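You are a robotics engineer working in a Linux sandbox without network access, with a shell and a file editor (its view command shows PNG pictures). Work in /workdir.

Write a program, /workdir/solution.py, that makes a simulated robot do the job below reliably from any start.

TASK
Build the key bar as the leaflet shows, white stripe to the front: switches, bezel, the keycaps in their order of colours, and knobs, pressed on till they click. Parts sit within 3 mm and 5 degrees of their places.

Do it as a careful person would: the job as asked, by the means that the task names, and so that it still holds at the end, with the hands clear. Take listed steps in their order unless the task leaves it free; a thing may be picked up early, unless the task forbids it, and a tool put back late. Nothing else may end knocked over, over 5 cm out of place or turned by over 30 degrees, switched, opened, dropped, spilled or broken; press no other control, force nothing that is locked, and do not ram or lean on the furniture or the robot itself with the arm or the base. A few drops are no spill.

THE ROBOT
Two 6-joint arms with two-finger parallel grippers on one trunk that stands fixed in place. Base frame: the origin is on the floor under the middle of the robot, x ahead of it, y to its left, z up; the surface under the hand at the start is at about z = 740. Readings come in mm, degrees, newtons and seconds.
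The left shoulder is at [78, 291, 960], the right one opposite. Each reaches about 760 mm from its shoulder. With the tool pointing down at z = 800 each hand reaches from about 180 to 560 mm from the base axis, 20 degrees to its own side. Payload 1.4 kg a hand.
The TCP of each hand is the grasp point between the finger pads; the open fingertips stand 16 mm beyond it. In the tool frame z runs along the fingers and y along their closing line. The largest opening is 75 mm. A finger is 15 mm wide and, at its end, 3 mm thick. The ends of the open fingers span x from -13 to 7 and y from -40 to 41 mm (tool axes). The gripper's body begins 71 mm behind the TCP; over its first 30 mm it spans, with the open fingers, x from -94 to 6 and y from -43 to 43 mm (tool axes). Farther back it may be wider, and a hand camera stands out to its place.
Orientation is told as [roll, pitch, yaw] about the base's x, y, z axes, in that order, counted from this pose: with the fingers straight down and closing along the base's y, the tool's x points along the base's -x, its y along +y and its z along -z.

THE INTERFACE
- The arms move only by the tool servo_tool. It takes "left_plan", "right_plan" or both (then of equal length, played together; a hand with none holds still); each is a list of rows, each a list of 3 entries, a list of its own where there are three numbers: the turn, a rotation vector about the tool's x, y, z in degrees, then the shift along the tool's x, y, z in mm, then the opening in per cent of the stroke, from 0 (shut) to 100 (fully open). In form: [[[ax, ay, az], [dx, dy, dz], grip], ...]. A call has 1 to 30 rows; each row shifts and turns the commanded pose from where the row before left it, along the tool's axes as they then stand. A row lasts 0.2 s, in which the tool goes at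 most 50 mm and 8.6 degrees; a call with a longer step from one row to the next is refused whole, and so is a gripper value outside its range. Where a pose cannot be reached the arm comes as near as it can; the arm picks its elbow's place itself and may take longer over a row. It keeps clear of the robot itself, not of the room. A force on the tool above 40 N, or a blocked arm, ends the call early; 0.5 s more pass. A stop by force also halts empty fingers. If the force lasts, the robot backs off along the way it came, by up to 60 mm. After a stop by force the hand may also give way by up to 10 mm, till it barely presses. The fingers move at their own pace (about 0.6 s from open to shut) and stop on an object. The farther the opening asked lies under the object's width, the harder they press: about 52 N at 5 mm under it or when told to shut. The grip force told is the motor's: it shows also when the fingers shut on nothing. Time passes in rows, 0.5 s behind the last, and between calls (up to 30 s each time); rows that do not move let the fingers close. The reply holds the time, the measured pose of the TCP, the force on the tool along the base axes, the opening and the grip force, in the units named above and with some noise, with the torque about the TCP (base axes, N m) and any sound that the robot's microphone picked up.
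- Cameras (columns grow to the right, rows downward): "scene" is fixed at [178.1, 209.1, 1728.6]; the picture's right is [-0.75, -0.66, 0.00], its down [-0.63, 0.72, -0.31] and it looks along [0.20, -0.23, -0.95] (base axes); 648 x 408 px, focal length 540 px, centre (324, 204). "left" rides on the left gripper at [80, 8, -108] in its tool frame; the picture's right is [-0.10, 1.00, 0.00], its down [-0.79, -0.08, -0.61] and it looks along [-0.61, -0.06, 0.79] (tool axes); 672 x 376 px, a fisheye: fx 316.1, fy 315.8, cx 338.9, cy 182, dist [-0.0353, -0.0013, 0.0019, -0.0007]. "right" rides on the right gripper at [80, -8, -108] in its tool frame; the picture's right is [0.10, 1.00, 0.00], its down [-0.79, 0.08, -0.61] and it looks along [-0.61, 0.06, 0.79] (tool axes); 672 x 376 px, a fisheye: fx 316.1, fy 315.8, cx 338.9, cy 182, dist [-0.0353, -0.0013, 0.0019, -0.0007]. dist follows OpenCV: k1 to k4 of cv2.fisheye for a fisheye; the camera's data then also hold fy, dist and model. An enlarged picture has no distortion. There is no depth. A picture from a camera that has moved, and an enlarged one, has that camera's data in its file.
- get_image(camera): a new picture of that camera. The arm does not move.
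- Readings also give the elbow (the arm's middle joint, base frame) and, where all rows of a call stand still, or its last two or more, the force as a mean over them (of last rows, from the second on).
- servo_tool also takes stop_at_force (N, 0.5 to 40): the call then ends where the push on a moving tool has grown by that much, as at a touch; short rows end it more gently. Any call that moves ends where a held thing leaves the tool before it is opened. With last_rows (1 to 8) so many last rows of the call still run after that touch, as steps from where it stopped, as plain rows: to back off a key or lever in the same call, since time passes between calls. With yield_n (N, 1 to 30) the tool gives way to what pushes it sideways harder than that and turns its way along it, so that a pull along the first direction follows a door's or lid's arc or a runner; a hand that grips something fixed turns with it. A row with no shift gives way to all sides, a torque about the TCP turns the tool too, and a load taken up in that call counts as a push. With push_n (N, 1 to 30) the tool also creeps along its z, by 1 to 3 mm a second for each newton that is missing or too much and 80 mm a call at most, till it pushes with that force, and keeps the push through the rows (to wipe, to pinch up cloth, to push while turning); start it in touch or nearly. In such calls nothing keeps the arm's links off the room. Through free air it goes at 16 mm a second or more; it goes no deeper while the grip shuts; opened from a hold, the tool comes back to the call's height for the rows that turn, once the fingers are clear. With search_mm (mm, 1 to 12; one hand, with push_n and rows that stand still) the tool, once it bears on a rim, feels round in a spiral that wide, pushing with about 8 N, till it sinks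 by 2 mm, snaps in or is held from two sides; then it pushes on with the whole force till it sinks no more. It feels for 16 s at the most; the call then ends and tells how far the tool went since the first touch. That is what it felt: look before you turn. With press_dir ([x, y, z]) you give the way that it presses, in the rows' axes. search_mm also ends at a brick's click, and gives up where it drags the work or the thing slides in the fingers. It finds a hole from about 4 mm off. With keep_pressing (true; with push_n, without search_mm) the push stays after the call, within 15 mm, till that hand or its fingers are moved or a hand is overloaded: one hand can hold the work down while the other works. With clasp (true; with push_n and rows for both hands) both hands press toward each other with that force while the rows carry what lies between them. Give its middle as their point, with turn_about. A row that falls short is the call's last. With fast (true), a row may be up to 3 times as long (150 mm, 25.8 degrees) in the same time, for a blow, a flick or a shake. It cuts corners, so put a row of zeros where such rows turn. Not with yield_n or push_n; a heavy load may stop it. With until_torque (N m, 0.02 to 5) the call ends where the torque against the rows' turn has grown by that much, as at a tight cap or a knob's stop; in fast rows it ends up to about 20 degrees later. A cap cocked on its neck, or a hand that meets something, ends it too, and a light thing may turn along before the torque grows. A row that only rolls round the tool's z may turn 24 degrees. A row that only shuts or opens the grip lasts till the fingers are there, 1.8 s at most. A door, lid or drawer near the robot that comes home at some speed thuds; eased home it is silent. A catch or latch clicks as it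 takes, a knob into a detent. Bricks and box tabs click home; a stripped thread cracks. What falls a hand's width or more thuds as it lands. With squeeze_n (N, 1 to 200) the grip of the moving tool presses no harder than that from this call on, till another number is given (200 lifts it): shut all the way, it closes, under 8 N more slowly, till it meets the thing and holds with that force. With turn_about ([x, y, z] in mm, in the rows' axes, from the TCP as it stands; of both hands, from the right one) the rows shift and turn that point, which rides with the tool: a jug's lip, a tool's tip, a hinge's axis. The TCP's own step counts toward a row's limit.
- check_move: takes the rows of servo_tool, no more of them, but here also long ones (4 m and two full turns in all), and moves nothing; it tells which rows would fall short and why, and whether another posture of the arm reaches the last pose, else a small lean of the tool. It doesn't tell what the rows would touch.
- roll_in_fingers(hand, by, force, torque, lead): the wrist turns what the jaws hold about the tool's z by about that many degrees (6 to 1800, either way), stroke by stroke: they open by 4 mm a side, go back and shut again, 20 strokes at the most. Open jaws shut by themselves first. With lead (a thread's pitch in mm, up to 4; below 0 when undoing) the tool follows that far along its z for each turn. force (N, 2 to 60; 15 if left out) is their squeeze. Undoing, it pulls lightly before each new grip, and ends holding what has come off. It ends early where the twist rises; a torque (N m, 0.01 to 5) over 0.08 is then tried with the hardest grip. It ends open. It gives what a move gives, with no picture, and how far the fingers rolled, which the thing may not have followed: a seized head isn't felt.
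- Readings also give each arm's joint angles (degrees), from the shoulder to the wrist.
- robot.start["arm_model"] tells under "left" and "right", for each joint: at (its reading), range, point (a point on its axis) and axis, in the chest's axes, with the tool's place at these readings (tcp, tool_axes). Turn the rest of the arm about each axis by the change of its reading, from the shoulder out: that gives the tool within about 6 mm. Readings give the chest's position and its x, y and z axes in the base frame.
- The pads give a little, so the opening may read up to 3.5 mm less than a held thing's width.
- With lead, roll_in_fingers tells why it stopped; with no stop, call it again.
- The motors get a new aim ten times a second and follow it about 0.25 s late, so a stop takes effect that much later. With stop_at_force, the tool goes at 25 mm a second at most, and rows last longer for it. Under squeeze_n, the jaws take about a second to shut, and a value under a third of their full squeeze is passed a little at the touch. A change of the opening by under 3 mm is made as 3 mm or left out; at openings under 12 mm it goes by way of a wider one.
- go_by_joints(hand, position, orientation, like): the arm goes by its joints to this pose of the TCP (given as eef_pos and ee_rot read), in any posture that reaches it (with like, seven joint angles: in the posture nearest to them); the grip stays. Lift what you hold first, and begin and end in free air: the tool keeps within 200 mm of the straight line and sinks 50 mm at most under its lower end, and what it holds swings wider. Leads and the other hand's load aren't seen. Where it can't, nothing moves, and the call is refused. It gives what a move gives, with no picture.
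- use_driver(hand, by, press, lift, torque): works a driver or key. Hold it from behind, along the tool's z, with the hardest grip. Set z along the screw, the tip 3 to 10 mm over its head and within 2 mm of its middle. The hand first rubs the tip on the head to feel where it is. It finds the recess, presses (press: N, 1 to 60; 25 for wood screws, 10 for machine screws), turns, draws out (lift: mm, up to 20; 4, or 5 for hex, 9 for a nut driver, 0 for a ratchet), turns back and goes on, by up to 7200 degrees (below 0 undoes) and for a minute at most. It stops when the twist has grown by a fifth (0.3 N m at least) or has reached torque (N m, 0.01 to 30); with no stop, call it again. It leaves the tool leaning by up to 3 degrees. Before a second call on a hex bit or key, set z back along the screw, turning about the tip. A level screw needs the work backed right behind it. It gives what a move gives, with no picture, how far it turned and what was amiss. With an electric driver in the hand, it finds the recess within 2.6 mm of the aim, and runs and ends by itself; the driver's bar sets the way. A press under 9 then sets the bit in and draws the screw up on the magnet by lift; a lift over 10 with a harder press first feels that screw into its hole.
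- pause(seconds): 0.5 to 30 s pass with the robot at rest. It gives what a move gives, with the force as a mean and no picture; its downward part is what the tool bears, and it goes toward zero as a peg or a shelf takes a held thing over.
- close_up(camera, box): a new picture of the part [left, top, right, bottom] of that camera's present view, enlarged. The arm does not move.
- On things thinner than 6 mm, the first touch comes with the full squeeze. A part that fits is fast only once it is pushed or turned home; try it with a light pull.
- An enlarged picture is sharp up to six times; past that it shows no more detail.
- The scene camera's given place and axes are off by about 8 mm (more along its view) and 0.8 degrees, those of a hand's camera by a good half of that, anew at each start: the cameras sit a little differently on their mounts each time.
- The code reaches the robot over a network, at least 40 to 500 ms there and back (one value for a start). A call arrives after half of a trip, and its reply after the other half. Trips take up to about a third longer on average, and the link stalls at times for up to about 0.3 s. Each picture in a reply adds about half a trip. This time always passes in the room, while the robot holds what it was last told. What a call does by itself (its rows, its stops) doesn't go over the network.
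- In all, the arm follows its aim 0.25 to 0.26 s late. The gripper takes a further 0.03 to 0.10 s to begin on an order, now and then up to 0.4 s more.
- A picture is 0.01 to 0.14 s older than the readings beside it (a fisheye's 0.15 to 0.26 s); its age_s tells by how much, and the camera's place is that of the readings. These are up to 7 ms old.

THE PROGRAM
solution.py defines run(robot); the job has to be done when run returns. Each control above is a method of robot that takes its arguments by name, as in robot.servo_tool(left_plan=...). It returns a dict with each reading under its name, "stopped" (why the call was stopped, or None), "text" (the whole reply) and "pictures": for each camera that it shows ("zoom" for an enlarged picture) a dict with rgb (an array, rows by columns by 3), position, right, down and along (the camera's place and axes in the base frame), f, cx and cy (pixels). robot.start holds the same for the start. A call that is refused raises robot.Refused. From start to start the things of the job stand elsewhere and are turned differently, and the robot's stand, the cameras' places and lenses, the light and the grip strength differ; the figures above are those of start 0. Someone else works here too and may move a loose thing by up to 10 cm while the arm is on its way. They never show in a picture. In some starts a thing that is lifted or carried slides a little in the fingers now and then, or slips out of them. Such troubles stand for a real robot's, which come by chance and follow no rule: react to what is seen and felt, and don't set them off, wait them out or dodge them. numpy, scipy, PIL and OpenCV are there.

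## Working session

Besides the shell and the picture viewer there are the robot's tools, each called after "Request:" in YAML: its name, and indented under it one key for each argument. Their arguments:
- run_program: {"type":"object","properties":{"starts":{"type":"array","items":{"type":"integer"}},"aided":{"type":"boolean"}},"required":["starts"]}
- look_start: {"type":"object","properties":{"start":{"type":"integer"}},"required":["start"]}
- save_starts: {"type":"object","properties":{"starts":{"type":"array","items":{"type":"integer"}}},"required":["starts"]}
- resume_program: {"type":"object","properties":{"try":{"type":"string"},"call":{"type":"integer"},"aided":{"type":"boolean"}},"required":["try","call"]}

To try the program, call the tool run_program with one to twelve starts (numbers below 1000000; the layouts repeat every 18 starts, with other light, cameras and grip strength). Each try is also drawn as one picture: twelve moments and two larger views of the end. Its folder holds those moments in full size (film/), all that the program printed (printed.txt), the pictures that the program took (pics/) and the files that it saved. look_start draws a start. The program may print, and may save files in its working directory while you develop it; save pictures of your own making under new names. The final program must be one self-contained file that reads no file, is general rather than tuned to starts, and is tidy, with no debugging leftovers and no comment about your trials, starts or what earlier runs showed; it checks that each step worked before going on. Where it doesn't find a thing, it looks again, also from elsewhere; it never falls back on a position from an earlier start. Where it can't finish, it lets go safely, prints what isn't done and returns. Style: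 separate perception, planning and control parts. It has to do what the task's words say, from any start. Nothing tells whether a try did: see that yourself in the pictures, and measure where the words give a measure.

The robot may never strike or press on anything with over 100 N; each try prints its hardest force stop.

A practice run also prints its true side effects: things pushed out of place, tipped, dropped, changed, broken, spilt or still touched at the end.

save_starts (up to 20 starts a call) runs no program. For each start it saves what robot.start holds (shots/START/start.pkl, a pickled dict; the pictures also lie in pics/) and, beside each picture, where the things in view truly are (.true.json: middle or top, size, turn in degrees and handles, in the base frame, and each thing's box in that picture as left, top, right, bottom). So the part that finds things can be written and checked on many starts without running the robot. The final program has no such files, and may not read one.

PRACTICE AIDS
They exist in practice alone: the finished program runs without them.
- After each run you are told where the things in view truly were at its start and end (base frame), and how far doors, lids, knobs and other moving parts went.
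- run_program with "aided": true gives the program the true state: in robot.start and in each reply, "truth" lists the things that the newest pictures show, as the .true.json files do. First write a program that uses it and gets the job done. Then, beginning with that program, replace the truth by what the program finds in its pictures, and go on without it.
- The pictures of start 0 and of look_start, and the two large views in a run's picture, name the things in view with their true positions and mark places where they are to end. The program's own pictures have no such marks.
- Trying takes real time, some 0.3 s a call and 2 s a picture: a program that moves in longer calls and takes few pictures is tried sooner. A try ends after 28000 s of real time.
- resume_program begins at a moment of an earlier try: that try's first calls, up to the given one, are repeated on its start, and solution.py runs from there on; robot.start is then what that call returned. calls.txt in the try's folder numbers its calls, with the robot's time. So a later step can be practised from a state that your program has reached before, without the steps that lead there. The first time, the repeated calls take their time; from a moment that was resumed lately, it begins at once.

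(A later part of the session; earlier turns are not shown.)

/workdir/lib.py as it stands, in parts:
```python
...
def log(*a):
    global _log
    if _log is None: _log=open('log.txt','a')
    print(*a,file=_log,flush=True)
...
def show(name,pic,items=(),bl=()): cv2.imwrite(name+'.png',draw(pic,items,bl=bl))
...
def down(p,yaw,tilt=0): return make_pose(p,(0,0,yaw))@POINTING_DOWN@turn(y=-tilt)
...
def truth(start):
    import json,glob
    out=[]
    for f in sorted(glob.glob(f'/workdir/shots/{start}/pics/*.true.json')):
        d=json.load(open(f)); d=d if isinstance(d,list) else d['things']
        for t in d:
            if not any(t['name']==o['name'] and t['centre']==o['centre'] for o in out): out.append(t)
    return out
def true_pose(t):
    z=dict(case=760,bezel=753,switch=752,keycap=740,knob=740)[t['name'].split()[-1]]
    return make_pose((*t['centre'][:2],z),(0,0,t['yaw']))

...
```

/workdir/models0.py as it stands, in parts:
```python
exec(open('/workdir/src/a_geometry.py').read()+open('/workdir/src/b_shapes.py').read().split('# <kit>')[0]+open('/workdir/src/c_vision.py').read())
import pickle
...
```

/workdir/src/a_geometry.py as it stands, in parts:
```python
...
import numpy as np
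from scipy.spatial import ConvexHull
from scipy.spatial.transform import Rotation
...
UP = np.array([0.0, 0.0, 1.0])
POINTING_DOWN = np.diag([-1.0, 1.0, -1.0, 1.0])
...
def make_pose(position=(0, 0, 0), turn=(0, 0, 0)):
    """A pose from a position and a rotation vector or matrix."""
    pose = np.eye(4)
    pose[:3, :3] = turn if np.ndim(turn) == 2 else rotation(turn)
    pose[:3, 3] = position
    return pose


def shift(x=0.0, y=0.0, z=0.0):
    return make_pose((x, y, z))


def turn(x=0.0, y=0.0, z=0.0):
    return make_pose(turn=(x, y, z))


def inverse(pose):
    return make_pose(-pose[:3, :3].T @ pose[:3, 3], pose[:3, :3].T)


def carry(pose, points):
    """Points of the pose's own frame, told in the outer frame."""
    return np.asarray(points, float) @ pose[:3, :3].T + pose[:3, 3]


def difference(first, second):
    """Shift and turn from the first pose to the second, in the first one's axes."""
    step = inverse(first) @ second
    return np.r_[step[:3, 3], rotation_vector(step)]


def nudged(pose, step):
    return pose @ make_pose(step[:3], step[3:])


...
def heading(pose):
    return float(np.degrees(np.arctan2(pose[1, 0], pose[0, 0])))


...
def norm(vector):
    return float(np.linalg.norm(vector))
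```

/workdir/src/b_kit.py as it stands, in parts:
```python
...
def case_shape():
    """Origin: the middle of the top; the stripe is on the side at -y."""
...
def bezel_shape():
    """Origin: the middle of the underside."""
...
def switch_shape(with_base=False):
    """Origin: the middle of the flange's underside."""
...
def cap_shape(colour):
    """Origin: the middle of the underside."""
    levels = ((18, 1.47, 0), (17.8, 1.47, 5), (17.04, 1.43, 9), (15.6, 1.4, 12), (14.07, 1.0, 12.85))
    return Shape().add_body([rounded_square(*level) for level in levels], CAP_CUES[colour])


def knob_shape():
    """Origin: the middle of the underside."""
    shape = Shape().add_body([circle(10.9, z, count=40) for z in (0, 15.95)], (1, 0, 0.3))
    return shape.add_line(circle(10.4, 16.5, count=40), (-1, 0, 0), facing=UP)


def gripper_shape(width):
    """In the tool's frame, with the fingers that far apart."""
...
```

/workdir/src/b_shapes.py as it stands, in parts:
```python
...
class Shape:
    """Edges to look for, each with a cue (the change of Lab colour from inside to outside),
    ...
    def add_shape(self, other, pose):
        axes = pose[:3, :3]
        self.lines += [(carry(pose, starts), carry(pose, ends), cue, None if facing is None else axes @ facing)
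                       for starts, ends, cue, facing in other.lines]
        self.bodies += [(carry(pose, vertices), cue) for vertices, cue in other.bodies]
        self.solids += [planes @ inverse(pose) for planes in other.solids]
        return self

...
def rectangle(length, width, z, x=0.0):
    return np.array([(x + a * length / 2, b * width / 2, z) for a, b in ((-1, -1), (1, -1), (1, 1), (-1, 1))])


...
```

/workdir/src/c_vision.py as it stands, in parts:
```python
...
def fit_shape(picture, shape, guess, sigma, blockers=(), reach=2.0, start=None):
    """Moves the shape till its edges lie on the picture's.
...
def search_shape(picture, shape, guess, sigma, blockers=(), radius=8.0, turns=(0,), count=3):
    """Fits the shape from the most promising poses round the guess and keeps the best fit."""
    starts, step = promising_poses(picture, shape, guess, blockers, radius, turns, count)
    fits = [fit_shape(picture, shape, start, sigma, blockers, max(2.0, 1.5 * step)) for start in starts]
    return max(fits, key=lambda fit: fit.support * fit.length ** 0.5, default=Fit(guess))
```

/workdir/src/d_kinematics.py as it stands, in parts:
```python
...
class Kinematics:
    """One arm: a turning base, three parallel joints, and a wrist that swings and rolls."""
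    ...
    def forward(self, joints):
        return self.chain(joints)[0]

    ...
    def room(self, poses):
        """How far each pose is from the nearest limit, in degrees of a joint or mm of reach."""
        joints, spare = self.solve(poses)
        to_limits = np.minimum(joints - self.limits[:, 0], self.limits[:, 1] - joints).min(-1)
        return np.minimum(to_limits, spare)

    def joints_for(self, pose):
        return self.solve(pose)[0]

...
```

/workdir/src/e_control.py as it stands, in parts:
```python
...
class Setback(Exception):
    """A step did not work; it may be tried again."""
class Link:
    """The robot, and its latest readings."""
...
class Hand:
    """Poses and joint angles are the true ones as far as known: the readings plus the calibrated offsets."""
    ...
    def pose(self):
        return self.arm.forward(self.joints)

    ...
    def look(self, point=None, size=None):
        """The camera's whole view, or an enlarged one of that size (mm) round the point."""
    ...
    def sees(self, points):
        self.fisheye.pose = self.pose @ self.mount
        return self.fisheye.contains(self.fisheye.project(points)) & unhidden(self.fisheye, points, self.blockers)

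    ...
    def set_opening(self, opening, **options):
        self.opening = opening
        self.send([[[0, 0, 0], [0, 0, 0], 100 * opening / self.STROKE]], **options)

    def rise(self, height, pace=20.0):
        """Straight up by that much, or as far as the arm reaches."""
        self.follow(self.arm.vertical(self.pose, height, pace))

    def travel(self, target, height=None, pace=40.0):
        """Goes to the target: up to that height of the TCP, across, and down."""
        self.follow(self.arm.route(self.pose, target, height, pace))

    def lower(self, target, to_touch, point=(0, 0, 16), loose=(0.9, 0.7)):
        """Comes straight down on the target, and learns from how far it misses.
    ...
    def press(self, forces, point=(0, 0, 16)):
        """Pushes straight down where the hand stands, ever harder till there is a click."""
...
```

```bash
cd /workdir; cat src/c_vision.py src/c_wfinder.py
```

```text
# ======================================================================================
# Perception: pictures, and fitting a shape's edges to them
# ======================================================================================

class Picture:
    """One picture with its camera; `pose` is the camera's place in the base frame."""

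    def __init__(self, data, pose=None):
        self.rgb = data["rgb"]
        self.focal = np.array([data["f"], data.get("fy", data["f"])], float)
        self.centre = np.array([data["cx"], data["cy"]], float)
        self.distortion = data.get("dist")
        axes = Rotation.from_matrix(np.array([data["right"], data["down"], data["along"]]).T)
        self.pose = make_pose(data["position"], axes.as_matrix()) if pose is None else pose
        self.size = np.array(self.rgb.shape[1::-1])
        self._colours = {}

    def colours(self, blur=0.6):
        """The picture in Lab, smoothed and brought to a standard brightness."""
        blur = round(2 ** (round(2 * np.log2(max(blur, 0.6))) / 2), 2)
        if blur not in self._colours:
            gain = np.clip(190 / np.percentile(self.rgb[::4, ::4].max(2), 85), 0.9, 1.8)
            scaled = np.minimum(self.rgb * np.float32(gain / 255), 1)
            self._colours[blur] = cv2.GaussianBlur(cv2.cvtColor(scaled, cv2.COLOR_RGB2Lab), (0, 0), blur)
        return self._colours[blur]

    def _bend(self, angle):
        k = self.distortion
        return angle * (1 + k[0] * angle ** 2 + k[1] * angle ** 4 + k[2] * angle ** 6 + k[3] * angle ** 8)

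    def project(self, points):
        local = (np.asarray(points, float) - self.pose[:3, 3]) @ self.pose[:3, :3]
        if self.distortion is None:
            return local[..., :2] / np.maximum(local[..., 2:], 1.0) * self.focal + self.centre
        radius = np.maximum(np.hypot(local[..., 0], local[..., 1]), 1e-9)
        bent = self._bend(np.minimum(np.arctan2(radius, local[..., 2]), 1.6))
        return local[..., :2] * (bent / radius)[..., None] * self.focal + self.centre

    def rays(self, pixels):
        flat = (np.asarray(pixels, float) - self.centre) / self.focal
        if self.distortion is None:
            local = np.concatenate([flat, np.ones_like(flat[..., :1])], -1)
        else:
            bent = np.maximum(np.linalg.norm(flat, axis=-1, keepdims=True), 1e-9)
            angle = bent.copy()
            for _ in range(6):
                angle += bent - self._bend(angle)
            local = np.concatenate([flat / bent * np.sin(angle), np.cos(angle)], -1)
        return local @ self.pose[:3, :3].T

    def on_level(self, pixels, height):
        """Where the pixels' rays meet the level plane at that height."""
        rays = self.rays(pixels)
        return self.pose[:3, 3] + rays * ((height - self.pose[2, 3]) / np.minimum(rays[..., 2:], -1e-3))

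    def scale_at(self, point):
        """Pixels per millimetre at that point."""
        offset = np.asarray(point) - self.pose[:3, 3]
        depth = offset @ self.pose[:3, 2] if self.distortion is None else norm(offset)
        return self.focal[0] / max(depth, 30.0)

    def contains(self, pixels, margin=3):
        inside = ((pixels > margin) & (pixels < self.size - margin)).all(-1)
        if self.distortion is not None:
            inside &= np.linalg.norm(pixels - self.centre, axis=-1) < 315 - margin
        return inside


def sample(image, pixels):
    """Bilinear values at a two-dimensional array of pixel positions."""
    grid = (pixels - 0.5).astype(np.float32)
    return cv2.remap(image, grid[..., 0], grid[..., 1], cv2.INTER_LINEAR, borderMode=cv2.BORDER_REPLICATE)


def hidden_by(planes, eye, points, margin):
    """Which points a convex solid, grown by the margin, hides from the eye."""
    start = planes[:, :3] @ eye + planes[:, 3] - margin
    rate = (points - eye) @ planes[:, :3].T
    cross = -start / np.where(np.abs(rate) < 1e-9, 1e-9, rate)
    enter = np.where(rate < 0, cross, -np.inf).max(1)
    leave = np.where(rate >= 0, cross, np.inf).min(1)
    return (enter < leave) & (enter < 1) & (leave > 0)


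def unhidden(picture, points, blockers):
    """Which points (base frame) none of the blockers, pairs of shape and pose, hides."""
    free = np.ones(len(points), bool)
    for shape, pose in blockers:
        back = inverse(pose)
        eye, local = carry(back, picture.pose[:3, 3]), carry(back, points)
        for planes in shape.solids:
            free &= ~hidden_by(planes, eye, local, 0.4)
    return free


@dataclass
class EdgePoints:
    points: np.ndarray
    tangents: np.ndarray
    cues: np.ndarray

    def __len__(self):
        return len(self.points)

    def in_picture(self, picture, pose):
        """Pixel positions and outward normals."""
        pixels = picture.project(carry(pose, self.points))
        along = picture.project(carry(pose, self.points + 0.01 * self.tangents)) - pixels
        along /= np.linalg.norm(along, axis=1, keepdims=True) + 1e-12
        return pixels, np.c_[-along[:, 1], along[:, 0]]


def visible_edges(picture, shape, pose, blockers=(), most=700):
    """Evenly spaced points on those edges of the shape that the picture should show."""
    eye = carry(inverse(pose), picture.pose[:3, 3])
    starts, ends, cues = shape.edges_seen_from(eye)
    first, last = picture.project(carry(pose, starts)), picture.project(carry(pose, ends))
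    marks = np.r_[0, np.cumsum(np.minimum(np.linalg.norm(last - first, axis=1), 900))]
    spacing = max(1.5, marks[-1] / most)
    spots = np.arange(spacing / 2, marks[-1], spacing)
    index = np.searchsorted(marks, spots) - 1
    spans = (ends - starts)[index]
    points = starts[index] + spans * ((spots - marks[index]) / np.diff(marks)[index])[:, None]
    placed = carry(pose, points)
    keep = picture.contains(picture.project(placed)) & unhidden(picture, placed, blockers)
    for planes in shape.solids:
        keep &= ~hidden_by(planes, eye, points, -0.25)
    tangents = spans / np.linalg.norm(spans, axis=1, keepdims=True)
    return EdgePoints(points[keep], tangents[keep], cues[index][keep])


def response(change, cues):
    """How strongly a change of colour agrees with the cue; a cue of zero takes any change."""
    return np.where(cues.any(-1), (change * cues).sum(-1), 0.7 * np.linalg.norm(change, axis=-1))


def find_edges(picture, pixels, normals, cues, reach):
    """The offset along each normal to the best edge within reach (pixels), and its strength."""
    step = max(0.5, reach / 10)
    image = picture.colours(step)
    offsets = np.arange(-np.ceil(reach / step) - 3, np.ceil(reach / step) + 4) * step
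    line = pixels[:, None] + offsets[None, :, None] * normals[:, None]
    aside = np.c_[normals[:, 1], -normals[:, 0]][:, None] * 2 * step
    profile = (sample(image, line - aside) + sample(image, line) + sample(image, line + aside)) / 3
    strength = response(profile[:, 4:] - profile[:, :-4], cues[:, None])
    before, here, after = strength[:, :-2], strength[:, 1:-1], strength[:, 2:]
    offsets = offsets[3:-3]
    merit = np.sqrt(np.maximum(here, 0)) * np.exp(-0.5 * (offsets / reach) ** 2)
    merit *= (here >= before) & (here >= after)
    best = (np.arange(len(pixels)), merit.argmax(1))
    curve = np.minimum(before[best] - 2 * here[best] + after[best], -1e-6)
    fine = np.clip(0.5 * (before[best] - after[best]) / curve, -0.5, 0.5)
    return offsets[best[1]] + fine * step, np.where(merit[best] > 0, here[best], 0)


@dataclass
class Fit:
    """A fitted pose, the share of the expected edges that were found, and their length in mm."""
    pose: np.ndarray
    support: float = 0.0
    length: float = 0.0
    spread: np.ndarray = field(default_factory=lambda: np.full(6, np.inf))


WEAKEST_EDGE = 1.5


def fit_shape(picture, shape, guess, sigma, blockers=(), reach=2.0, start=None):
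    """Moves the shape till its edges lie on the picture's.

    sigma tells how far each of the guess's six coordinates may be off, and reach how far (mm)
    the edges are sought at first.
    """
    pose = guess if start is None else start
    prior = 1 / np.asarray(sigma, float) ** 2
    scale = picture.scale_at(pose[:3, 3])
    ranges = [max(reach * scale, 3.0)]
    while ranges[-1] > 3.0:
        ranges.append(max(ranges[-1] * 0.6, 3.0))
    for pixels_off in ranges + [3.0]:
        edges = visible_edges(picture, shape, pose, blockers)
        if len(edges) < 12:
            return Fit(pose)
        pixels, normals = edges.in_picture(picture, pose)
        offsets, strength = find_edges(picture, pixels, normals, edges.cues, pixels_off)
        found = pixels + offsets[:, None] * normals
        trust = np.clip(strength / WEAKEST_EDGE - 1, 0, 1) * 12 / len(edges) / (pixels_off / 10) ** 2
        for width in (0.6, 0.4, 0.25, 0.2):
            pixels = picture.project(carry(pose, edges.points))
            error = ((pixels - found) * normals).sum(1)
            moved = [picture.project(carry(nudged(pose, 0.01 * axis), edges.points)) for axis in np.eye(6)]
            slopes = ((np.array(moved) - pixels) * normals).sum(2) / 0.01
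            weighted = slopes * (trust / (1 + (error / (width * pixels_off)) ** 2))
            information = weighted @ slopes.T + np.diag(prior)
            pose = nudged(pose, -np.linalg.solve(information, weighted @ error + prior * difference(guess, pose)))
    agrees = (np.abs(error) < max(1.0, 0.2 * scale)) & (strength > WEAKEST_EDGE)
    gaps = np.linalg.norm(np.diff(edges.points, axis=0), axis=1)
    return Fit(pose, float(agrees.mean()), float(agrees.sum() * np.median(gaps)),
               np.sqrt(np.diag(np.linalg.inv(information))))


def promising_poses(picture, shape, guess, blockers, radius, turns, count):
    """The best few of a grid of poses, shifted in the guess's own plane and turned about its z."""
    scale = picture.scale_at(guess[:3, 3])
    step = max(radius / 7, 1.5 / scale)
    line = np.arange(-np.round(radius / step), np.round(radius / step) + 1) * step
    shifts = np.array([(x, y, 0.0) for x in line for y in line])
    image = picture.colours(0.5 * step * scale)
    ranked = []
    for angle in turns:
        pose = guess @ turn(z=angle)
        edges = visible_edges(picture, shape, pose, blockers, most=220)
        if len(edges) < 8:
            continue
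        across = edges.in_picture(picture, pose)[1] * max(0.7 * step * scale, 1.0)
        moves = shifts @ guess[:3, :3].T
        pixels = picture.project(carry(pose, edges.points)[None] + moves[:, None])
        change = sample(image, pixels + across) - sample(image, pixels - across)
        scores = (np.tanh(response(change, edges.cues[None]) / 8) * picture.contains(pixels)).mean(1)
        ranked += [(scores[i], angle, moves[i]) for i in np.argsort(-scores)[:25]]
    chosen = []
    for _, angle, move in sorted(ranked, key=lambda entry: -entry[0]):
        if all(norm(move - other) > 2.5 * step or abs(angle - was) > 16 for was, other in chosen):
            chosen.append((angle, move))
    return [shift(*move) @ guess @ turn(z=angle) for angle, move in chosen[:count]], step


def search_shape(picture, shape, guess, sigma, blockers=(), radius=8.0, turns=(0,), count=3):
    """Fits the shape from the most promising poses round the guess and keeps the best fit."""
    starts, step = promising_poses(picture, shape, guess, blockers, radius, turns, count)
    fits = [fit_shape(picture, shape, start, sigma, blockers, max(2.0, 1.5 * step)) for start in starts]
    return max(fits, key=lambda fit: fit.support * fit.length ** 0.5, default=Fit(guess))



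# ======================================================================================
# Perception: telling things by their colour in a view from above
# ======================================================================================

TABLE = 740.0
CELL = 1.5
GRID = np.dstack(np.meshgrid(np.arange(170, 880, CELL), np.arange(-640, 640, CELL), [TABLE + 6], indexing="ij"))

# Each hue as log(red / green) and log(blue / green), counted from the mat's own.
HUES = dict(mat=(0, 0), red=(0.9, 0.07), orange=(0.47, -0.6), yellow=(0.08, -0.9), green=(-0.66, -0.37),
            blue=(-0.45, 0.66), brown=(0.3, -0.1), pink=(0.3, 0.25), grey=(-0.08, 0.14),
            mint=(-0.45, 0.02), teal=(-0.7, 0.25))


def tints(rgb):
    """log(red / green), log(blue / green) and log brightness."""
    logs = np.log(rgb.astype(np.float32) + 8)
    return np.stack([logs[..., 0] - logs[..., 1], logs[..., 2] - logs[..., 1], logs.mean(-1)], -1)


def mat_tint(values):
    """The usual tint among those values that could be the tan mat's."""
    tan = (np.abs(values[:, 0] - 0.1) < 0.13) & (np.abs(values[:, 1] + 0.2) < 0.14) & (values[:, 2] > 4.3)
    return np.median(values[tan] if tan.sum() > 50 else values, axis=0)


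def disc(diameter):
    return cv2.getStructuringElement(cv2.MORPH_ELLIPSE, (int(diameter / CELL) | 1,) * 2)


def grown(mask, distance):
    return cv2.dilate(mask.astype(np.uint8), disc(2 * distance)) > 0


def smoothed(mask, gaps, specks):
    """The mask with its narrow gaps filled and its thin specks taken away."""
    closed = cv2.morphologyEx(mask.astype(np.uint8), cv2.MORPH_CLOSE, disc(gaps))
    return cv2.morphologyEx(closed, cv2.MORPH_OPEN, disc(specks)) > 0


def cells_of(points):
    """The grid's row and column for each point."""
    index = np.round((np.asarray(points)[..., :2] - GRID[0, 0, :2]) / CELL).astype(int)
    return tuple(np.moveaxis(np.clip(index, 0, np.array(GRID.shape[:2]) - 1), -1, 0))


@dataclass
class Patch:
    """A patch of one colour: the rectangle round it, its area, and whether all of it is in view."""
    pose: np.ndarray
    size: np.ndarray
    area: float
    whole: bool


class TopView:
    """A picture laid flat on the table, with a mask for each hue."""

    def __init__(self, picture, blockers):
        self.picture = picture
        pixels = picture.project(GRID)
        coarse = GRID[::4, ::4]
        free = unhidden(picture, coarse.reshape(-1, 3), blockers).reshape(coarse.shape[:2])
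        hidden = np.kron(~free, np.ones((4, 4), bool))[:GRID.shape[0], :GRID.shape[1]]
        steep = np.linalg.norm(GRID - picture.pose[:3, 3], axis=2) < 2.1 * (picture.pose[2, 3] - TABLE)
        self.seen = picture.contains(pixels) & steep & ~grown(hidden, 12)
        values = tints(sample(picture.rgb, pixels))
        self.tints = values - mat_tint(values[::3, ::3][self.seen[::3, ::3]])
        nearest = np.argmin([np.hypot(*(self.tints[..., :2] - hue).transpose(2, 0, 1)) for hue in HUES.values()], 0)
        self.masks = {name: (nearest == index) & self.seen for index, name in enumerate(HUES)}
        brightness = self.tints[..., 2]
        self.masks["dark"] = (self.masks["grey"] | self.masks["mat"]) & (brightness < -0.9)
        self.masks["white"] = self.masks["grey"] & (brightness > -0.12)
        self.masks["mat"] &= ~self.masks["dark"]
        self.masks["grey"] &= ~self.masks["dark"] & ~self.masks["white"]
        self.foreign = smoothed(smoothed(self.masks["mint"] | self.masks["teal"], 0, 14), 70, 30)

    def mask(self, *names):
        return np.any([self.masks[name] for name in names], axis=0)

    def patches(self, mask, smallest, largest):
        """The mask's patches of such an area that do not lie on a neighbouring mat."""
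        _, labels, boxes, _ = cv2.connectedComponentsWithStats(mask.astype(np.uint8))
        areas = boxes[:, 4] * CELL ** 2
        rim, found = grown(~self.seen, 4), []
        for label in 1 + np.flatnonzero((areas[1:] > smallest) & (areas[1:] < largest)):
            inside = labels == label
            if self.foreign[inside].mean() > 0.3:
                continue
            centre, size, angle = cv2.minAreaRect(GRID[inside][:, :2].astype(np.float32))
            pose = make_pose((*centre, TABLE + 6), (0, 0, angle + (90 if size[1] > size[0] else 0)))
            found.append(Patch(pose, np.sort(size)[::-1], float(areas[label]), not rim[inside].any()))
        return sorted(found, key=lambda patch: -patch.area)

    def bars(self, *names):
        """Patches that could be the case or the bezel."""
        solid = smoothed(smoothed(self.mask(*names), 3, 5), 26, 28)
        return [patch for patch in self.patches(solid, 6000, 24000) if 180 < patch.size[0] < 290 and patch.size[1] < 115]

    def trays(self):
        solid = smoothed(smoothed(self.masks["pink"], 0, 4), 34, 45)
        return self.patches(solid, 4500, 17000)

    def paper(self):
        """The leaflet: a wide white expanse."""
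        return smoothed(smoothed(self.masks["white"], 6, 14), 80, 60)

    def front_edge(self):
        """How far ahead the table begins, and how clearly its bright edge shows."""
        light = cv2.GaussianBlur(self.tints[..., 2], (0, 0), 1.0)
        drop = np.where(self.seen & np.roll(self.seen, 5, 0), np.clip(light - np.roll(light, 5, 0), -0.1, 0.2), 0)
        columns = np.flatnonzero(np.abs(GRID[0, :, 1]) < 400)[::3]
        rows = np.flatnonzero((GRID[:, 0, 0] > 200) & (GRID[:, 0, 0] < 460))
        slopes = np.tan(np.radians(np.arange(-6, 6.1, 0.5)))
        lifts = np.round(slopes[:, None] * GRID[0, columns, 1] / CELL).astype(int)
        scores = drop[np.maximum(rows[None, :, None] + lifts[:, None], 0), columns].mean(2)
        slope, row = np.unravel_index(scores.argmax(), scores.shape)
        return float(scores.max()), GRID[rows[row], 0, 0], slopes[slope]
```

```bash
cd /workdir; cat src/d_kinematics.py src/e_control.py; cat solution.py; cat t13.py
```

```text
# ======================================================================================
# Planning: the arms' kinematics
# ======================================================================================

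class Kinematics:
    """One arm: a turning base, three parallel joints, and a wrist that swings and rolls."""

    JOINTS = [0, 1, 3, 4, 5, 6]
    LEVEL = np.array([0.0, 0.0, 90.0, 0.0, 90.0, 0.0])
    STIFFNESS = np.radians([80.0, 80.0, 80.0, 10.0, 10.0, 10.0])

    def __init__(self, start, side):
        model = start["arm_model"][side]
        chest = make_pose(start["chest position"], Rotation.from_matrix(np.array(start["chest axes"]).T).as_matrix())
        self.limits = np.array(model["range"])[self.JOINTS]
        self.reference = np.array(model["at"])[self.JOINTS]
        self.points = carry(chest, np.array(model["point"])[self.JOINTS])
        self.axes = np.array([chest[:3, :3] @ unit(axis) for axis in np.array(model["axis"])[self.JOINTS]])
        self.tool = chest @ make_pose(model["tcp"], Rotation.from_matrix(np.array(model["tool_axes"]).T).as_matrix())
        self.tool, self.points, self.axes = self.chain(self.LEVEL)
        self.reference = self.LEVEL
        self.base, shoulder, elbow, wrist, swing = self.points[:5]
        self.shoulder = np.array([shoulder[0] - self.base[0], shoulder[2]])
        self.upper_arm, self.forearm = norm(elbow - shoulder), norm(wrist - elbow)
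        self.forearm_rise = np.arctan2(wrist[2] - elbow[2], wrist[0] - elbow[0])
        self.wrist_link = swing[0] - wrist[0]
        self.wrist_centre = carry(inverse(self.tool), [swing[0], swing[1], wrist[2]])
        self.signs = np.sign([self.axes[0, 2], self.axes[4, 2], self.axes[5, 0]])

    def chain(self, joints):
        """The tool's pose, and each joint's point and axis."""
        moved, points, axes = np.eye(4), [], []
        for point, axis, angle in zip(self.points, self.axes, joints - self.reference):
            points.append(carry(moved, point))
            axes.append(moved[:3, :3] @ axis)
            spin = rotation(axis * angle)
            moved = moved @ make_pose(point - spin @ point, spin)
        return moved @ self.tool, np.array(points), np.array(axes)

    def forward(self, joints):
        return self.chain(joints)[0]

    def solve(self, poses):
        """Joint angles for one pose or an array of them, and the reach that is to spare (mm)."""
        poses = np.asarray(poses)
        centre = poses[..., :3, :3] @ self.wrist_centre + poses[..., :3, 3]
        x, y = centre[..., 0] - self.base[0], centre[..., 1] - self.base[1]
        yaw = np.arctan2(y, x)
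        turned = poses[..., :3, :3] @ self.tool[:3, :3].T
        cos, sin = np.cos(yaw)[..., None], np.sin(yaw)[..., None]
        ahead = cos * turned[..., 0, :] + sin * turned[..., 1, :]
        aside = cos * turned[..., 1, :] - sin * turned[..., 0, :]
        pitch = np.arctan2(-turned[..., 2, 0], ahead[..., 0])
        out = np.hypot(x, y) - self.shoulder[0] - self.wrist_link * np.cos(pitch)
        rise = centre[..., 2] - self.shoulder[1] + self.wrist_link * np.sin(pitch)
        span = np.hypot(out, rise)
        cosine = (span ** 2 - self.upper_arm ** 2 - self.forearm ** 2) / (2 * self.upper_arm * self.forearm)
        bend = np.arccos(np.clip(cosine, -1, 1))
        lean = np.arctan2(out, rise) - np.arctan2(self.forearm * np.sin(bend),
                                                  self.upper_arm + self.forearm * np.cos(bend))
        elbow = bend + self.forearm_rise - np.pi / 2
        joints = np.stack([self.signs[0] * yaw, lean, elbow, pitch - lean - elbow,
                           self.signs[1] * np.arcsin(np.clip(aside[..., 0], -1, 1)),
                           self.signs[2] * np.arctan2(-aside[..., 2], aside[..., 1])], -1)
        return np.degrees(joints) + self.LEVEL, self.upper_arm + self.forearm - span

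    def room(self, poses):
        """How far each pose is from the nearest limit, in degrees of a joint or mm of reach."""
        joints, spare = self.solve(poses)
        to_limits = np.minimum(joints - self.limits[:, 0], self.limits[:, 1] - joints).min(-1)
        return np.minimum(to_limits, spare)

    def joints_for(self, pose):
        return self.solve(pose)[0]

    def yielding(self, joints, force, point=(0, 0, 16)):
        """How far the joints' aims have to lead for the tool to push with that force at that point."""
        tool, points, axes = self.chain(joints)
        return np.cross(axes, carry(tool, point) - points) @ np.asarray(force, float) / 1000 / self.STIFFNESS

    def vertical(self, pose, rise, pace):
        """Joint angles along a straight way up or down."""
        count = int(abs(rise) / pace) + 1
        return [self.joints_for(shift(z=rise * step / count) @ pose) for step in range(1, count + 1)]

    def route(self, start, end, height=None, pace=40.0):
        """Joint angles along a way that rises to that height of the TCP, swings across, and sinks."""
        low = min(start[2, 3], end[2, 3]) if height is None else height
        first, last = (shift(z=max(low - pose[2, 3], 0)) @ pose for pose in (start, end))
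        begin, finish = self.joints_for(first), self.joints_for(last)
        count = int(max(norm(last[:3, 3] - first[:3, 3]) / pace, np.abs(finish - begin).max() * 6.5 / pace)) + 1
        path = self.vertical(start, first[2, 3] - start[2, 3], pace / 2) if first[2, 3] > start[2, 3] + 1 else []
        for share in np.arange(1, count + 1) / count:
            pose = self.forward(begin + share * (finish - begin))
            pose[2, 3] = first[2, 3] + share * (last[2, 3] - first[2, 3])
            path.append(self.joints_for(pose))
        return path + (self.vertical(last, end[2, 3] - last[2, 3], pace / 2) if last[2, 3] > end[2, 3] + 1 else [])


# ======================================================================================
# Control: one hand with its camera
# ======================================================================================

class Setback(Exception):
    """A step did not work; it may be tried again."""


class Link:
    """The robot, and its latest readings."""

    def __init__(self, robot):
        self.robot, self.readings = robot, robot.start

    def call(self, name, **arguments):
        try:
            reply = getattr(self.robot, name)(**arguments)
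        except self.robot.Refused as refusal:
            raise Setback(f"{name} was refused: {refusal}") from refusal
        self.readings = {**self.readings, **reply}
        return reply


class Hand:
    """Poses and joint angles are the true ones as far as known: the readings plus the calibrated offsets."""

    STROKE = 75.0
    DRAG = np.array([0.28, 0.7, 0.55, 0.5, 0.4, 0.5])
    SIDEWAYS = np.array([True, False, False, False, True, True])
    RUN_UP = 24.0

    def __init__(self, link, side):
        start = link.robot.start
        self.link, self.side = link, side
        self.arm = Kinematics(start, side)
        self.offsets = np.zeros(6)
        self.command, self.opening, self.load = self.read_pose, self.STROKE, 0.0
        self.fisheye = Picture(start["pictures"][side])
        self.stated_mount = self.mount = inverse(self.read_pose) @ self.fisheye.pose
        self.trims = {True: np.array([-3.0, 0.0]), False: np.array([0.0, 0.0])}

    def reading(self, name):
        return self.link.readings[f"{self.side}_{name}"]

    @property
    def read_pose(self):
        turned = Rotation.from_euler("xyz", self.reading("ee_rot"), degrees=True).as_matrix()
        return make_pose(self.reading("eef_pos"), turned) @ POINTING_DOWN

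    @property
    def joints(self):
        return self.arm.joints_for(self.read_pose) + self.offsets

    @property
    def pose(self):
        return self.arm.forward(self.joints)

    @property
    def width(self):
        return self.reading("gripper_width")

    @property
    def blockers(self):
        return [(gripper_shape(self.width), self.pose)]

    def look(self, point=None, size=None):
        """The camera's whole view, or an enlarged one of that size (mm) round the point."""
        self.fisheye.pose = self.pose @ self.mount
        if point is None:
            data = self.link.call("get_image", camera=self.side)["pictures"][self.side]
        else:
            half = np.clip(size * self.fisheye.scale_at(point) / 2, 30, 186)
            centre = np.clip(self.fisheye.project(point), half, self.fisheye.size - half)
            box = np.r_[centre - half, centre + half].round().astype(int).tolist()
            data = self.link.call("close_up", camera=self.side, box=box)["pictures"]["zoom"]
        picture = Picture(data)
        picture.pose = self.pose @ self.mount @ inverse(self.read_pose @ self.stated_mount) @ picture.pose
        return picture

    def sees(self, points):
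        self.fisheye.pose = self.pose @ self.mount
        return self.fisheye.contains(self.fisheye.project(points)) & unhidden(self.fisheye, points, self.blockers)

    def play(self, aims, **options):
        """Sends the joints through these aims, one row each unless the step is too long for that."""
        rows = []
        for aim in aims:
            goal = self.arm.forward(aim - self.offsets + self.arm.yielding(aim, self.load * UP))
            step = difference(self.command, goal)
            count = int(max(norm(step[:3]) / 47, norm(step[3:]) / 8)) + 1
            for remaining in range(count, 0, -1):
                step = difference(self.command, goal) / remaining
                rows.append([step[3:].tolist(), step[:3].tolist(), 100 * self.opening / self.STROKE])
                self.command = nudged(self.command, step)
        self.send(rows, **options)

    def send(self, rows, **options):
        for first in range(0, len(rows), 30):
            try:
                reply = self.link.call("servo_tool", **{f"{self.side}_plan": rows[first:first + 30]}, **options)
            except Setback:
                self.command = self.read_pose
                raise
            if reply["stopped"] or "now the measured" in reply["text"]:
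                self.command = self.read_pose
                raise Setback(f"the {self.side} arm stopped: {reply['stopped']}")

    def follow(self, path):
        """Goes through these joint angles, each joint leading by as much as its friction holds it back."""
        behind, lead, aims = self.joints, np.zeros(6), []
        for joints in path:
            lead = np.clip(lead + joints - behind, -self.DRAG, self.DRAG)
            aims.append(joints + lead)
            behind = joints
        self.play(aims)

    def set_opening(self, opening, **options):
        self.opening = opening
        self.send([[[0, 0, 0], [0, 0, 0], 100 * opening / self.STROKE]], **options)

    def rise(self, height, pace=20.0):
        """Straight up by that much, or as far as the arm reaches."""
        self.follow(self.arm.vertical(self.pose, height, pace))

    def travel(self, target, height=None, pace=40.0):
        """Goes to the target: up to that height of the TCP, across, and down."""
        self.follow(self.arm.route(self.pose, target, height, pace))

    def lower(self, target, to_touch, point=(0, 0, 16), loose=(0.9, 0.7)):
        """Comes straight down on the target, and learns from how far it misses.

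        The way down is brisk, since slow joints stick and jump. The joints that act sideways are set
        before it, and only if they are off by more than `loose`; the base makes up for their rest.
        """
        now, spot = self.joints, carry(target, point)
        outward = unit((spot - self.arm.base) * (1, 1, 0))
        trim = self.trims[to_touch]
        aim = shift(*(trim[0] * outward + trim[1] * UP)) @ target
        goal = self.arm.joints_for(aim)
        kept = np.r_[np.zeros(4), np.where(np.abs(now - goal)[4:] < loose, (now - goal)[4:], 0)]
        aside = (carry(self.arm.forward(goal + kept), point) - spot) @ np.cross(UP, outward)
        kept[0] = -self.arm.signs[0] * np.degrees(aside / ((spot - self.arm.base) @ outward))
        wanted = goal + kept - now
        kick = self.SIDEWAYS * self.DRAG * np.sign(wanted) * (np.abs(wanted) > 0.04)
        heights = [self.RUN_UP, self.RUN_UP, 16, 8, 0] + [-4] * to_touch
        way = [self.arm.joints_for(shift(z=height) @ aim) + kept for height in heights]
        lead = ~self.SIDEWAYS * self.DRAG * 0.7 * np.sign(way[-1] - way[0])
        self.play([now + way[0] - way[2] - lead, way[0] - lead + kick, way[0] - lead + kick]
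                  + [joints + lead for joints in way[1:]])
        miss = carry(self.pose, point) - spot
        trim -= 0.75 * np.clip([miss @ outward, 0 if to_touch else miss[2]], -6, 6)
        np.clip(trim, -9, 9, out=trim)

    def press(self, forces, point=(0, 0, 16)):
        """Pushes straight down where the hand stands, ever harder till there is a click."""
        joints = self.joints
        per_newton = self.arm.yielding(joints, -UP, point)
        clicked, force = False, 0.0
        for goal in forces:
            self.play([joints + per_newton * push for push in (force / 2 + goal / 2, goal, goal)])
            clicked, force = "click" in self.link.readings["text"], goal
            if clicked:
                break
        self.play([joints + per_newton * push for push in (force / 2, 1.0)])
        return clicked
exec(open('/workdir/lib.py').read())
import os
def around(hand,r,az,z,tilt,roll=0):
    s=1 if hand.side=='left' else -1; a=-s*az
    return down(hand.arm.base*(1,1,0)+(r*np.cos(np.radians(a)),r*np.sin(np.radians(a)),z),a+roll*s,tilt)
def run(robot):
    link=Link(robot); hands=[Hand(link,s) for s in('left','right')]; CS=case_shape(); BZ=bezel_shape(); out=[]
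    for h in hands:
        f=search_shape(h.look(h.pose[:3,3],125),gripper_shape(h.width),h.pose,[8,8,8,.5,.5,.5],radius=10); log('calib',difference(h.pose,f.pose),f.support); h.mount=inverse(f.pose)@h.pose@h.mount
        h.opening=0; h.travel(around(h,240,-15,960,0))
    tr=truth(int(os.getcwd().split('start')[-1])%18); marks=[(CS,[true_pose(t) for t in tr if 'case' in t['name']][0]),(BZ,[true_pose(t) for t in tr if 'bezel' in t['name']][0])]
    rng=np.random.default_rng(0)
    for h in hands:
        poses=[around(h,*a) for a in [(260,15,1000,0),(440,-5,965,10),(450,24,955,10),(360,42,965,0,-20)]]
        while len(poses)<14:
            T=around(h,rng.uniform(280,520),rng.uniform(0,50),rng.uniform(810,900),rng.uniform(-10,25),rng.uniform(-90,90))
            h.fisheye.pose=T@h.mount; u=h.fisheye.project(marks[len(poses)%3==0][1][:3,3])
            if h.arm.room(T)>8 and T[0,3]<540 and abs(u[0]-336)<200 and 40<u[1]<170 and norm(T[:3,3]-marks[len(poses)%3==0][1][:3,3])<330: poses.append(T)
            elif rng.random()<0.002: poses.append(None)
        for i,T in enumerate(poses):
            if T is None: continue
            h.travel(T,860); log('room',h.arm.room(T))
            if i<4: keep(f'{h.side}{i}',h.look(),tool=h.pose,width=h.width)
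            for k,(sh,G) in enumerate(marks):
                if h.sees(carry(G,rectangle(180,30,0))).sum()<3 or norm(h.pose[:3,3]-G[:3,3])>520: continue
                p=h.look(G[:3,3],290); f=search_shape(p,sh,G,[10,10,10,3,3,4],h.blockers,radius=28,turns=(-5,0,5),count=4)
                f=fit_shape(p,sh,f.pose,[10,10,10,3,3,4],h.blockers); show(f'{h.side}{i}_{k}',p,[(sh,f.pose)],h.blockers)
                out.append(dict(side=h.side,i=i,k=k,q=h.joints,seen=inverse(h.pose)@f.pose,support=f.support,length=f.length,spread=f.spread,true=G,mount=h.mount)); log('fit',h.side,i,k,difference(G,f.pose),round(f.support,2),round(f.length),f.spread)
        h.travel(around(h,240,-15,960,0),900)
    pickle.dump(out,open('out.pkl','wb'))
exec(open('lib.py').read())
import glob
from scipy.optimize import least_squares
st=pickle.load(open('shots/0/start.pkl','rb')); KS={s:Kinematics(st,s) for s in('left','right')}
def tool(o,x):
    K=KS[o['side']]; x=x[:11] if o['side']=='left' else x[11:22]
    return make_pose(K.base+x[6:9],(*x[9:11],0))@shift(*-K.base)@K.forward(o['q']+x[:6])
prior=np.tile(np.r_[1,1.5,1.5,2.5,2.5,2.5,7,4,3,.4,.4],2); mean=np.tile(np.r_[[0]*8,2,0,-1.1],2)
for d in sorted(glob.glob('runs/01[78]*')):
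    out=[o for o in pickle.load(open(d+'/out.pkl','rb')) if o['support']>(0.9,0.74)[o['k']]]
    for name,use in (('survey',lambda o:o['i']<4),('+2low',lambda o:o['i']<6),('all',lambda o:True)):
        O=[o for o in out if use(o)]
        def mark(o,x): m=x[22+3*o['k']:25+3*o['k']]; return o['true']@make_pose((m[0],m[1],0),(0,0,m[2]))
        def res(x): return np.r_[np.concatenate([difference(mark(o,x),tool(o,x)@o['seen'])/np.hypot(o['spread']*.7,[.8,.8,.8,.3,.2,.3]) for o in O]),(x[:22]-mean)/prior,x[22:]/100]
        r=least_squares(res,np.zeros(28),loss='soft_l1')
        for side in KS:
            R=np.array([difference(mark(o,r.x),tool(o,r.x)@o['seen']) for o in out if o['i']>=4 and o['side']==side and o['k']==0])
            if len(R): print(d[5:],name,side,sum(o['side']==side for o in O),'low mean',R.mean(0).round(1),'sd',R.std(0).round(1),'case off',r.x[22:25].round(1))
```

View /workdir/start0/pics/000_scene.png

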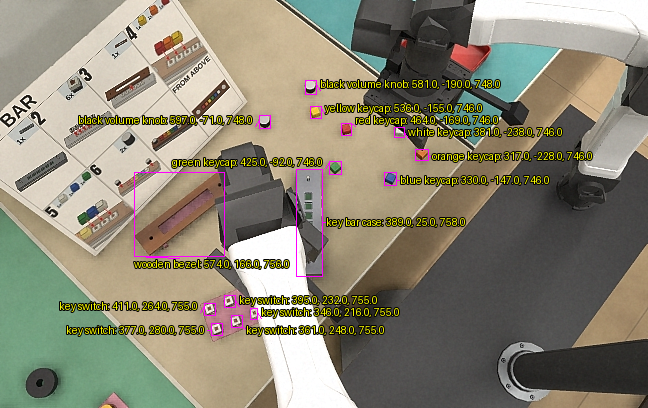

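```bash
cd /workdir; python3 - <<'EOF'
import re
s=open('src/d_kinematics.py').read()
s=s.replace('''        model = start["arm_model"][side]
''','''        model = start["arm_model"][side]
        self.footing = np.eye(4)
''')
s=s.replace('''        moved, points, axes = np.eye(4), [], []''','''        moved, points, axes = self.footing, [], []''')
s=s.replace('''        poses = np.asarray(poses)
''','''        poses = inverse(self.footing) @ np.asarray(poses)
''')
s+='''

class Calibration:
    """Finds how each arm's joints and footing differ from their readings.

    It goes by the hand cameras' views of landmarks that lie level at a known height.
    """

    EXPECTED = np.array([0, 0, 0, 0, 0, 0, 0, 0, 2, 0, -1.1])
    SPREAD = np.array([1, 1.5, 1.5, 2.5, 2.5, 2.5, 7, 4, 3, 0.4, 0.4])
    SCATTER = np.array([0.8, 0.8, 0.8, 0.3, 0.2, 0.3])

    def __init__(self, hands):
        self.hands, self.sightings, self.landmarks = hands, [], []
        self.errors = np.tile(self.EXPECTED, (len(hands), 1))
        self.apply()

    def add_landmark(self, pose):
        self.landmarks.append(pose)
        return len(self.landmarks) - 1

    def add_sighting(self, hand, landmark, fit):
        self.sightings.append((self.hands.index(hand), hand.read_joints, inverse(hand.pose) @ fit.pose,
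                               np.hypot(0.7 * fit.spread, self.SCATTER), landmark))

    @staticmethod
    def footing(hand, errors):
        return make_pose(hand.model.base + errors[6:9], (*errors[9:], 0)) @ shift(*-hand.model.base)

    def split(self, values):
        errors, moves = np.split(values, [self.errors.size])
        return errors.reshape(self.errors.shape), [nudged(pose, (x, y, 0, 0, 0, angle)) for pose, (x, y, angle)
                                                   in zip(self.landmarks, moves.reshape(-1, 3))]

    def misfits(self, values):
        errors, landmarks = self.split(values)
        footings = [self.footing(hand, error) for hand, error in zip(self.hands, errors)]
        terms = [((errors - self.EXPECTED) / self.SPREAD).ravel(), values[errors.size:] / 200]
        for index, joints, seen, scatter, landmark in self.sightings:
            tool = footings[index] @ self.hands[index].model.forward(joints + errors[index, :6])
            terms.append(difference(landmarks[landmark], tool @ seen) / scatter)
        return np.concatenate(terms)

    def solve(self):
        values = np.r_[self.errors.ravel(), np.zeros(3 * len(self.landmarks))]
        values = least_squares(self.misfits, values, loss="soft_l1", max_nfev=25).x
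        self.errors, self.landmarks = self.split(values)
        self.apply()

    def apply(self):
        for hand, errors in zip(self.hands, self.errors):
            hand.offsets, hand.arm.footing = errors[:6], self.footing(hand, errors)
'''
open('src/d_kinematics.py','w').write(s)
s=open('src/a_geometry.py').read()
s=s.replace('from scipy.spatial import ConvexHull','from scipy.optimize import least_squares\nfrom scipy.spatial import ConvexHull')
open('src/a_geometry.py','w').write(s)
s=open('src/e_control.py').read()
s=s.replace('''        self.arm = Kinematics(start, side)
''','''        self.model, self.arm = Kinematics(start, side), Kinematics(start, side)
''')
s=s.replace('''    @property
    def joints(self):
        return self.arm.joints_for(self.read_pose) + self.offsets
''','''    @property
    def read_joints(self):
        return self.model.joints_for(self.read_pose)

    @property
    def joints(self):
        return self.read_joints + self.offsets
''')
s=s.replace("goal = self.arm.forward(aim - self.offsets","goal = self.model.forward(aim - self.offsets")
open('src/e_control.py','w').write(s)
EOF
cat > expA.py <<'EOF'
import os
CS=case_shape(); BZ=bezel_shape(); SW=switch_shape()
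def around(hand,r,az,z,tilt,roll=0):
    s=1 if hand.side=='left' else -1; a=-s*az
    return down(hand.arm.base*(1,1,0)+(r*np.cos(np.radians(a)),r*np.sin(np.radians(a)),z),a+roll*s,tilt)
def level(T,z): return make_pose((*T[:2,3],z),(0,0,heading(T)))
class S: pass
def setup(robot,start):
    s=S(); s.link=link=Link(robot); s.hands=hands=[Hand(link,x) for x in('left','right')]; s.cal=cal=Calibration(hands)
    for h in hands:
        f=search_shape(h.look(h.pose[:3,3],125),gripper_shape(h.width),h.pose,[8,8,8,.5,.5,.5],radius=10); log('calib',difference(h.pose,f.pose),f.support); h.mount=inverse(f.pose)@h.pose@h.mount
        h.opening=0; h.travel(around(h,240,-15,960,0))
    s.tr=tr=truth(start); marks=[(CS,[true_pose(t) for t in tr if 'case' in t['name']][0]),(BZ,[true_pose(t) for t in tr if 'bezel' in t['name']][0])]
    for m in marks: cal.add_landmark(m[1])
    for h in hands:
        for i,a in enumerate([(260,15,1000,0),(440,-5,965,10),(450,24,955,10),(360,42,965,0,-20)]):
            h.travel(around(h,*a),860)
            for k,(sh,G) in enumerate(marks):
                if h.sees(carry(G,rectangle(180,30,0))).sum()<3 or norm(h.pose[:3,3]-G[:3,3])>520: continue
                p=h.look(G[:3,3],290); f=search_shape(p,sh,G,[10,10,10,3,3,4],h.blockers,radius=28,turns=(-5,0,5),count=4)
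                f=fit_shape(p,sh,f.pose,[10,10,10,3,3,4],h.blockers)
                log('fit',h.side,i,k,difference(G,f.pose),round(f.support,2))
                if f.support>(0.9,0.74)[k]: cal.add_sighting(h,k,f)
        h.travel(around(h,240,-15,960,0),900)
    t=time.time(); cal.solve(); log('cal',cal.errors,time.time()-t,[difference(m[1],l) for m,l in zip(marks,cal.landmarks)])
    s.case,s.bezel=cal.landmarks; s.placed=[]
    return s
def save(s,name):
    pickle.dump(dict(errors=s.cal.errors,hands=[(h.mount,h.command,h.opening,h.trims) for h in s.hands],case=s.case,bezel=s.bezel,placed=s.placed,start=s.link.robot.start if not hasattr(s,'start0') else s.start0,t=s.link.readings['time_s']),open(f'/workdir/{name}.pkl','wb')); log('SAVED',name,s.link.readings['time_s'])
def load(robot,name,start):
    d=pickle.load(open(f'/workdir/{name}.pkl','rb')); now=robot.start
    class R: pass
    r=R(); r.start=d['start']; s=S(); s.start0=d['start']; s.link=Link(r); s.hands=[Hand(s.link,x) for x in('left','right')]; s.link.robot=robot; s.link.readings={**d['start'],**now}
    s.cal=Calibration(s.hands); s.cal.errors=d['errors']; s.cal.apply()
    for h,v in zip(s.hands,d['hands']): h.mount,h.command,h.opening,h.trims=v
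    s.case,s.bezel,s.placed=d['case'],d['bezel'],d['placed']; s.tr=truth(start); return s
def tool_for(h,G,tip,sym,prefer=None):
    c=[G@turn(z=a)@shift(z=tip+16)@POINTING_DOWN for a in np.arange(0,360,sym)]
    return max(c,key=lambda T:min(h.arm.room(T),25)-0.01*abs(h.arm.joints_for(T)[5]))
N=[0]
def shot(tag,p,items,bl): N[0]+=1; show(f'{N[0]:03d}_{tag}',p,items,bl)
def pick(s,h,sh,G,tip,sym,width,opening,squeeze,size=55,centre=4,tol=(2,2,1.4)):
    T=tool_for(h,G,tip,sym); h.opening=opening; h.travel(shift(z=30)@T,850); z=G[2,3]
    p=h.look(G[:3,3]+centre*UP,size+15); f=search_shape(p,sh,G,[5,5,.7,.5,.5,5],h.blockers,radius=10,turns=(-8,0,8)); shot('find',p,[(sh,f.pose)],h.blockers); log('found',difference(G,f.pose),f.support)
    grip=inverse(G)@T; G=level(f.pose,f.pose[2,3])
    for i in range(6):
        h.lower(G@grip,False)
        p=h.look(G[:3,3]+centre*UP,size); f=fit_shape(p,sh,G,[2,2,.5,.5,.5,2],h.blockers); shot('at',p,[(sh,f.pose)],h.blockers)
        e=difference(f.pose@grip,h.pose); log('  pick err',e,'read',difference(G@grip,h.pose)[:3],round(f.support,2),h.trims[False]); G=level(f.pose,f.pose[2,3])
        if (np.abs(e[:3])<tol).all(): break
    held=inverse(h.pose)@f.pose
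    h.set_opening(0,squeeze_n=squeeze); log('width',h.width)
    if abs(h.width-width)>2.5: raise Setback('width')
    h.rise(50)
    held[1,3]=0
    p=h.look(h.pose[:3,3]+(0,0,-12),size); f=fit_shape(p,sh,h.pose@held,[1,.3,1,2,3,2],h.blockers); shot('held',p,[(sh,f.pose)],h.blockers)
    log('held',difference(h.pose@held,f.pose),f.support,f.spread)
    return inverse(h.pose)@f.pose
def bar(s):
    b=Shape().add_shape(CS,np.eye(4))
    for k,T in s.placed: b.add_shape(dict(sw=SW,bz=BZ,knob=knob_shape()).get(k) or cap_shape(k),T)
    return b
def both(s,h,sh,held,size,tag):
    B=bar(s); p=h.look(h.pose[:3,3]+(0,0,-16),size)
    g=fit_shape(p,sh,h.pose@held,[.5,.3,.5,1,2,1],h.blockers,reach=1.5)
    f=fit_shape(p,B,s.case,[2,2,1,.7,.7,1],h.blockers+[(sh,g.pose)],reach=3); shot(tag,p,[(sh,g.pose),(B,f.pose)],h.blockers)
    s.case=f.pose; return g,f
def place(s,h,sh,held,seat,sym,inside,size=70,forces=(8,14,20,26,31)):
    c=[turn(z=a) for a in np.arange(0,360,sym)]
    seat=seat@max(c,key=lambda R:min(h.arm.room(s.case@seat@R@inverse(held)),20)-100*abs((seat@R@inverse(held))[0,1]))
    h.travel(shift(z=inside+24)@s.case@seat@inverse(held),850)
    B=bar(s); p=h.look(carry(s.case,seat[:3,3]),150); f=search_shape(p,B,s.case,[4,4,2,1,1,2],h.blockers+[(sh,h.pose@held)],radius=6); log('case',difference(s.case,f.pose),f.support); s.case=f.pose
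    shot('case',p,[(B,f.pose)],h.blockers)
    for i in range(10):
        h.lower(s.case@shift(z=inside)@seat@inverse(held),True,point=held[:3,3])
        rd=difference(s.case@seat,h.pose@held)
        g,f=both(s,h,sh,held,size,'land'); held=inverse(h.pose)@g.pose
        rel=inverse(f.pose)@g.pose; e=rel[:3,3]-seat[:3,3]; log('LAND',i,e,difference(seat,rel)[3:],'read',rd[:3],round(g.support,2),round(f.support,2),h.trims[True])
        if np.abs(e[:2]).max()<0.9 and e[2]<inside+1.5: break
    else: raise Setback('no landing')
    for j in range(2):
        ck=h.press(forces,point=held[:3,3])
        g,f=both(s,h,sh,held,size,'pressed'); rel=inverse(f.pose)@g.pose; log('PRESSED',ck,rel[:3,3]-seat[:3,3],difference(seat,rel)[3:],'slip',difference(h.pose@held,g.pose))
        if ck: break
    h.set_opening(h.width+10); h.rise(40); return ck
EOF
cat > solution.py <<'EOF'
exec(open('/workdir/lib.py').read()); exec(open('/workdir/expA.py').read())
def run(robot):
    s=setup(robot,0); save(s,'st0'); L,R=s.hands
    sw=[true_pose(t) for t in s.tr if t['name'].endswith('switch')]
    for i in range(2):
        held=pick(s,L,SW,sw[i],2.6,90,13.8,28,30)
        if place(s,L,SW,held,shift(SOCKETS[5-i]),90,1.3): s.placed.append(('sw',shift(SOCKETS[5-i])))
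EOF
```

```text
(no output)
```

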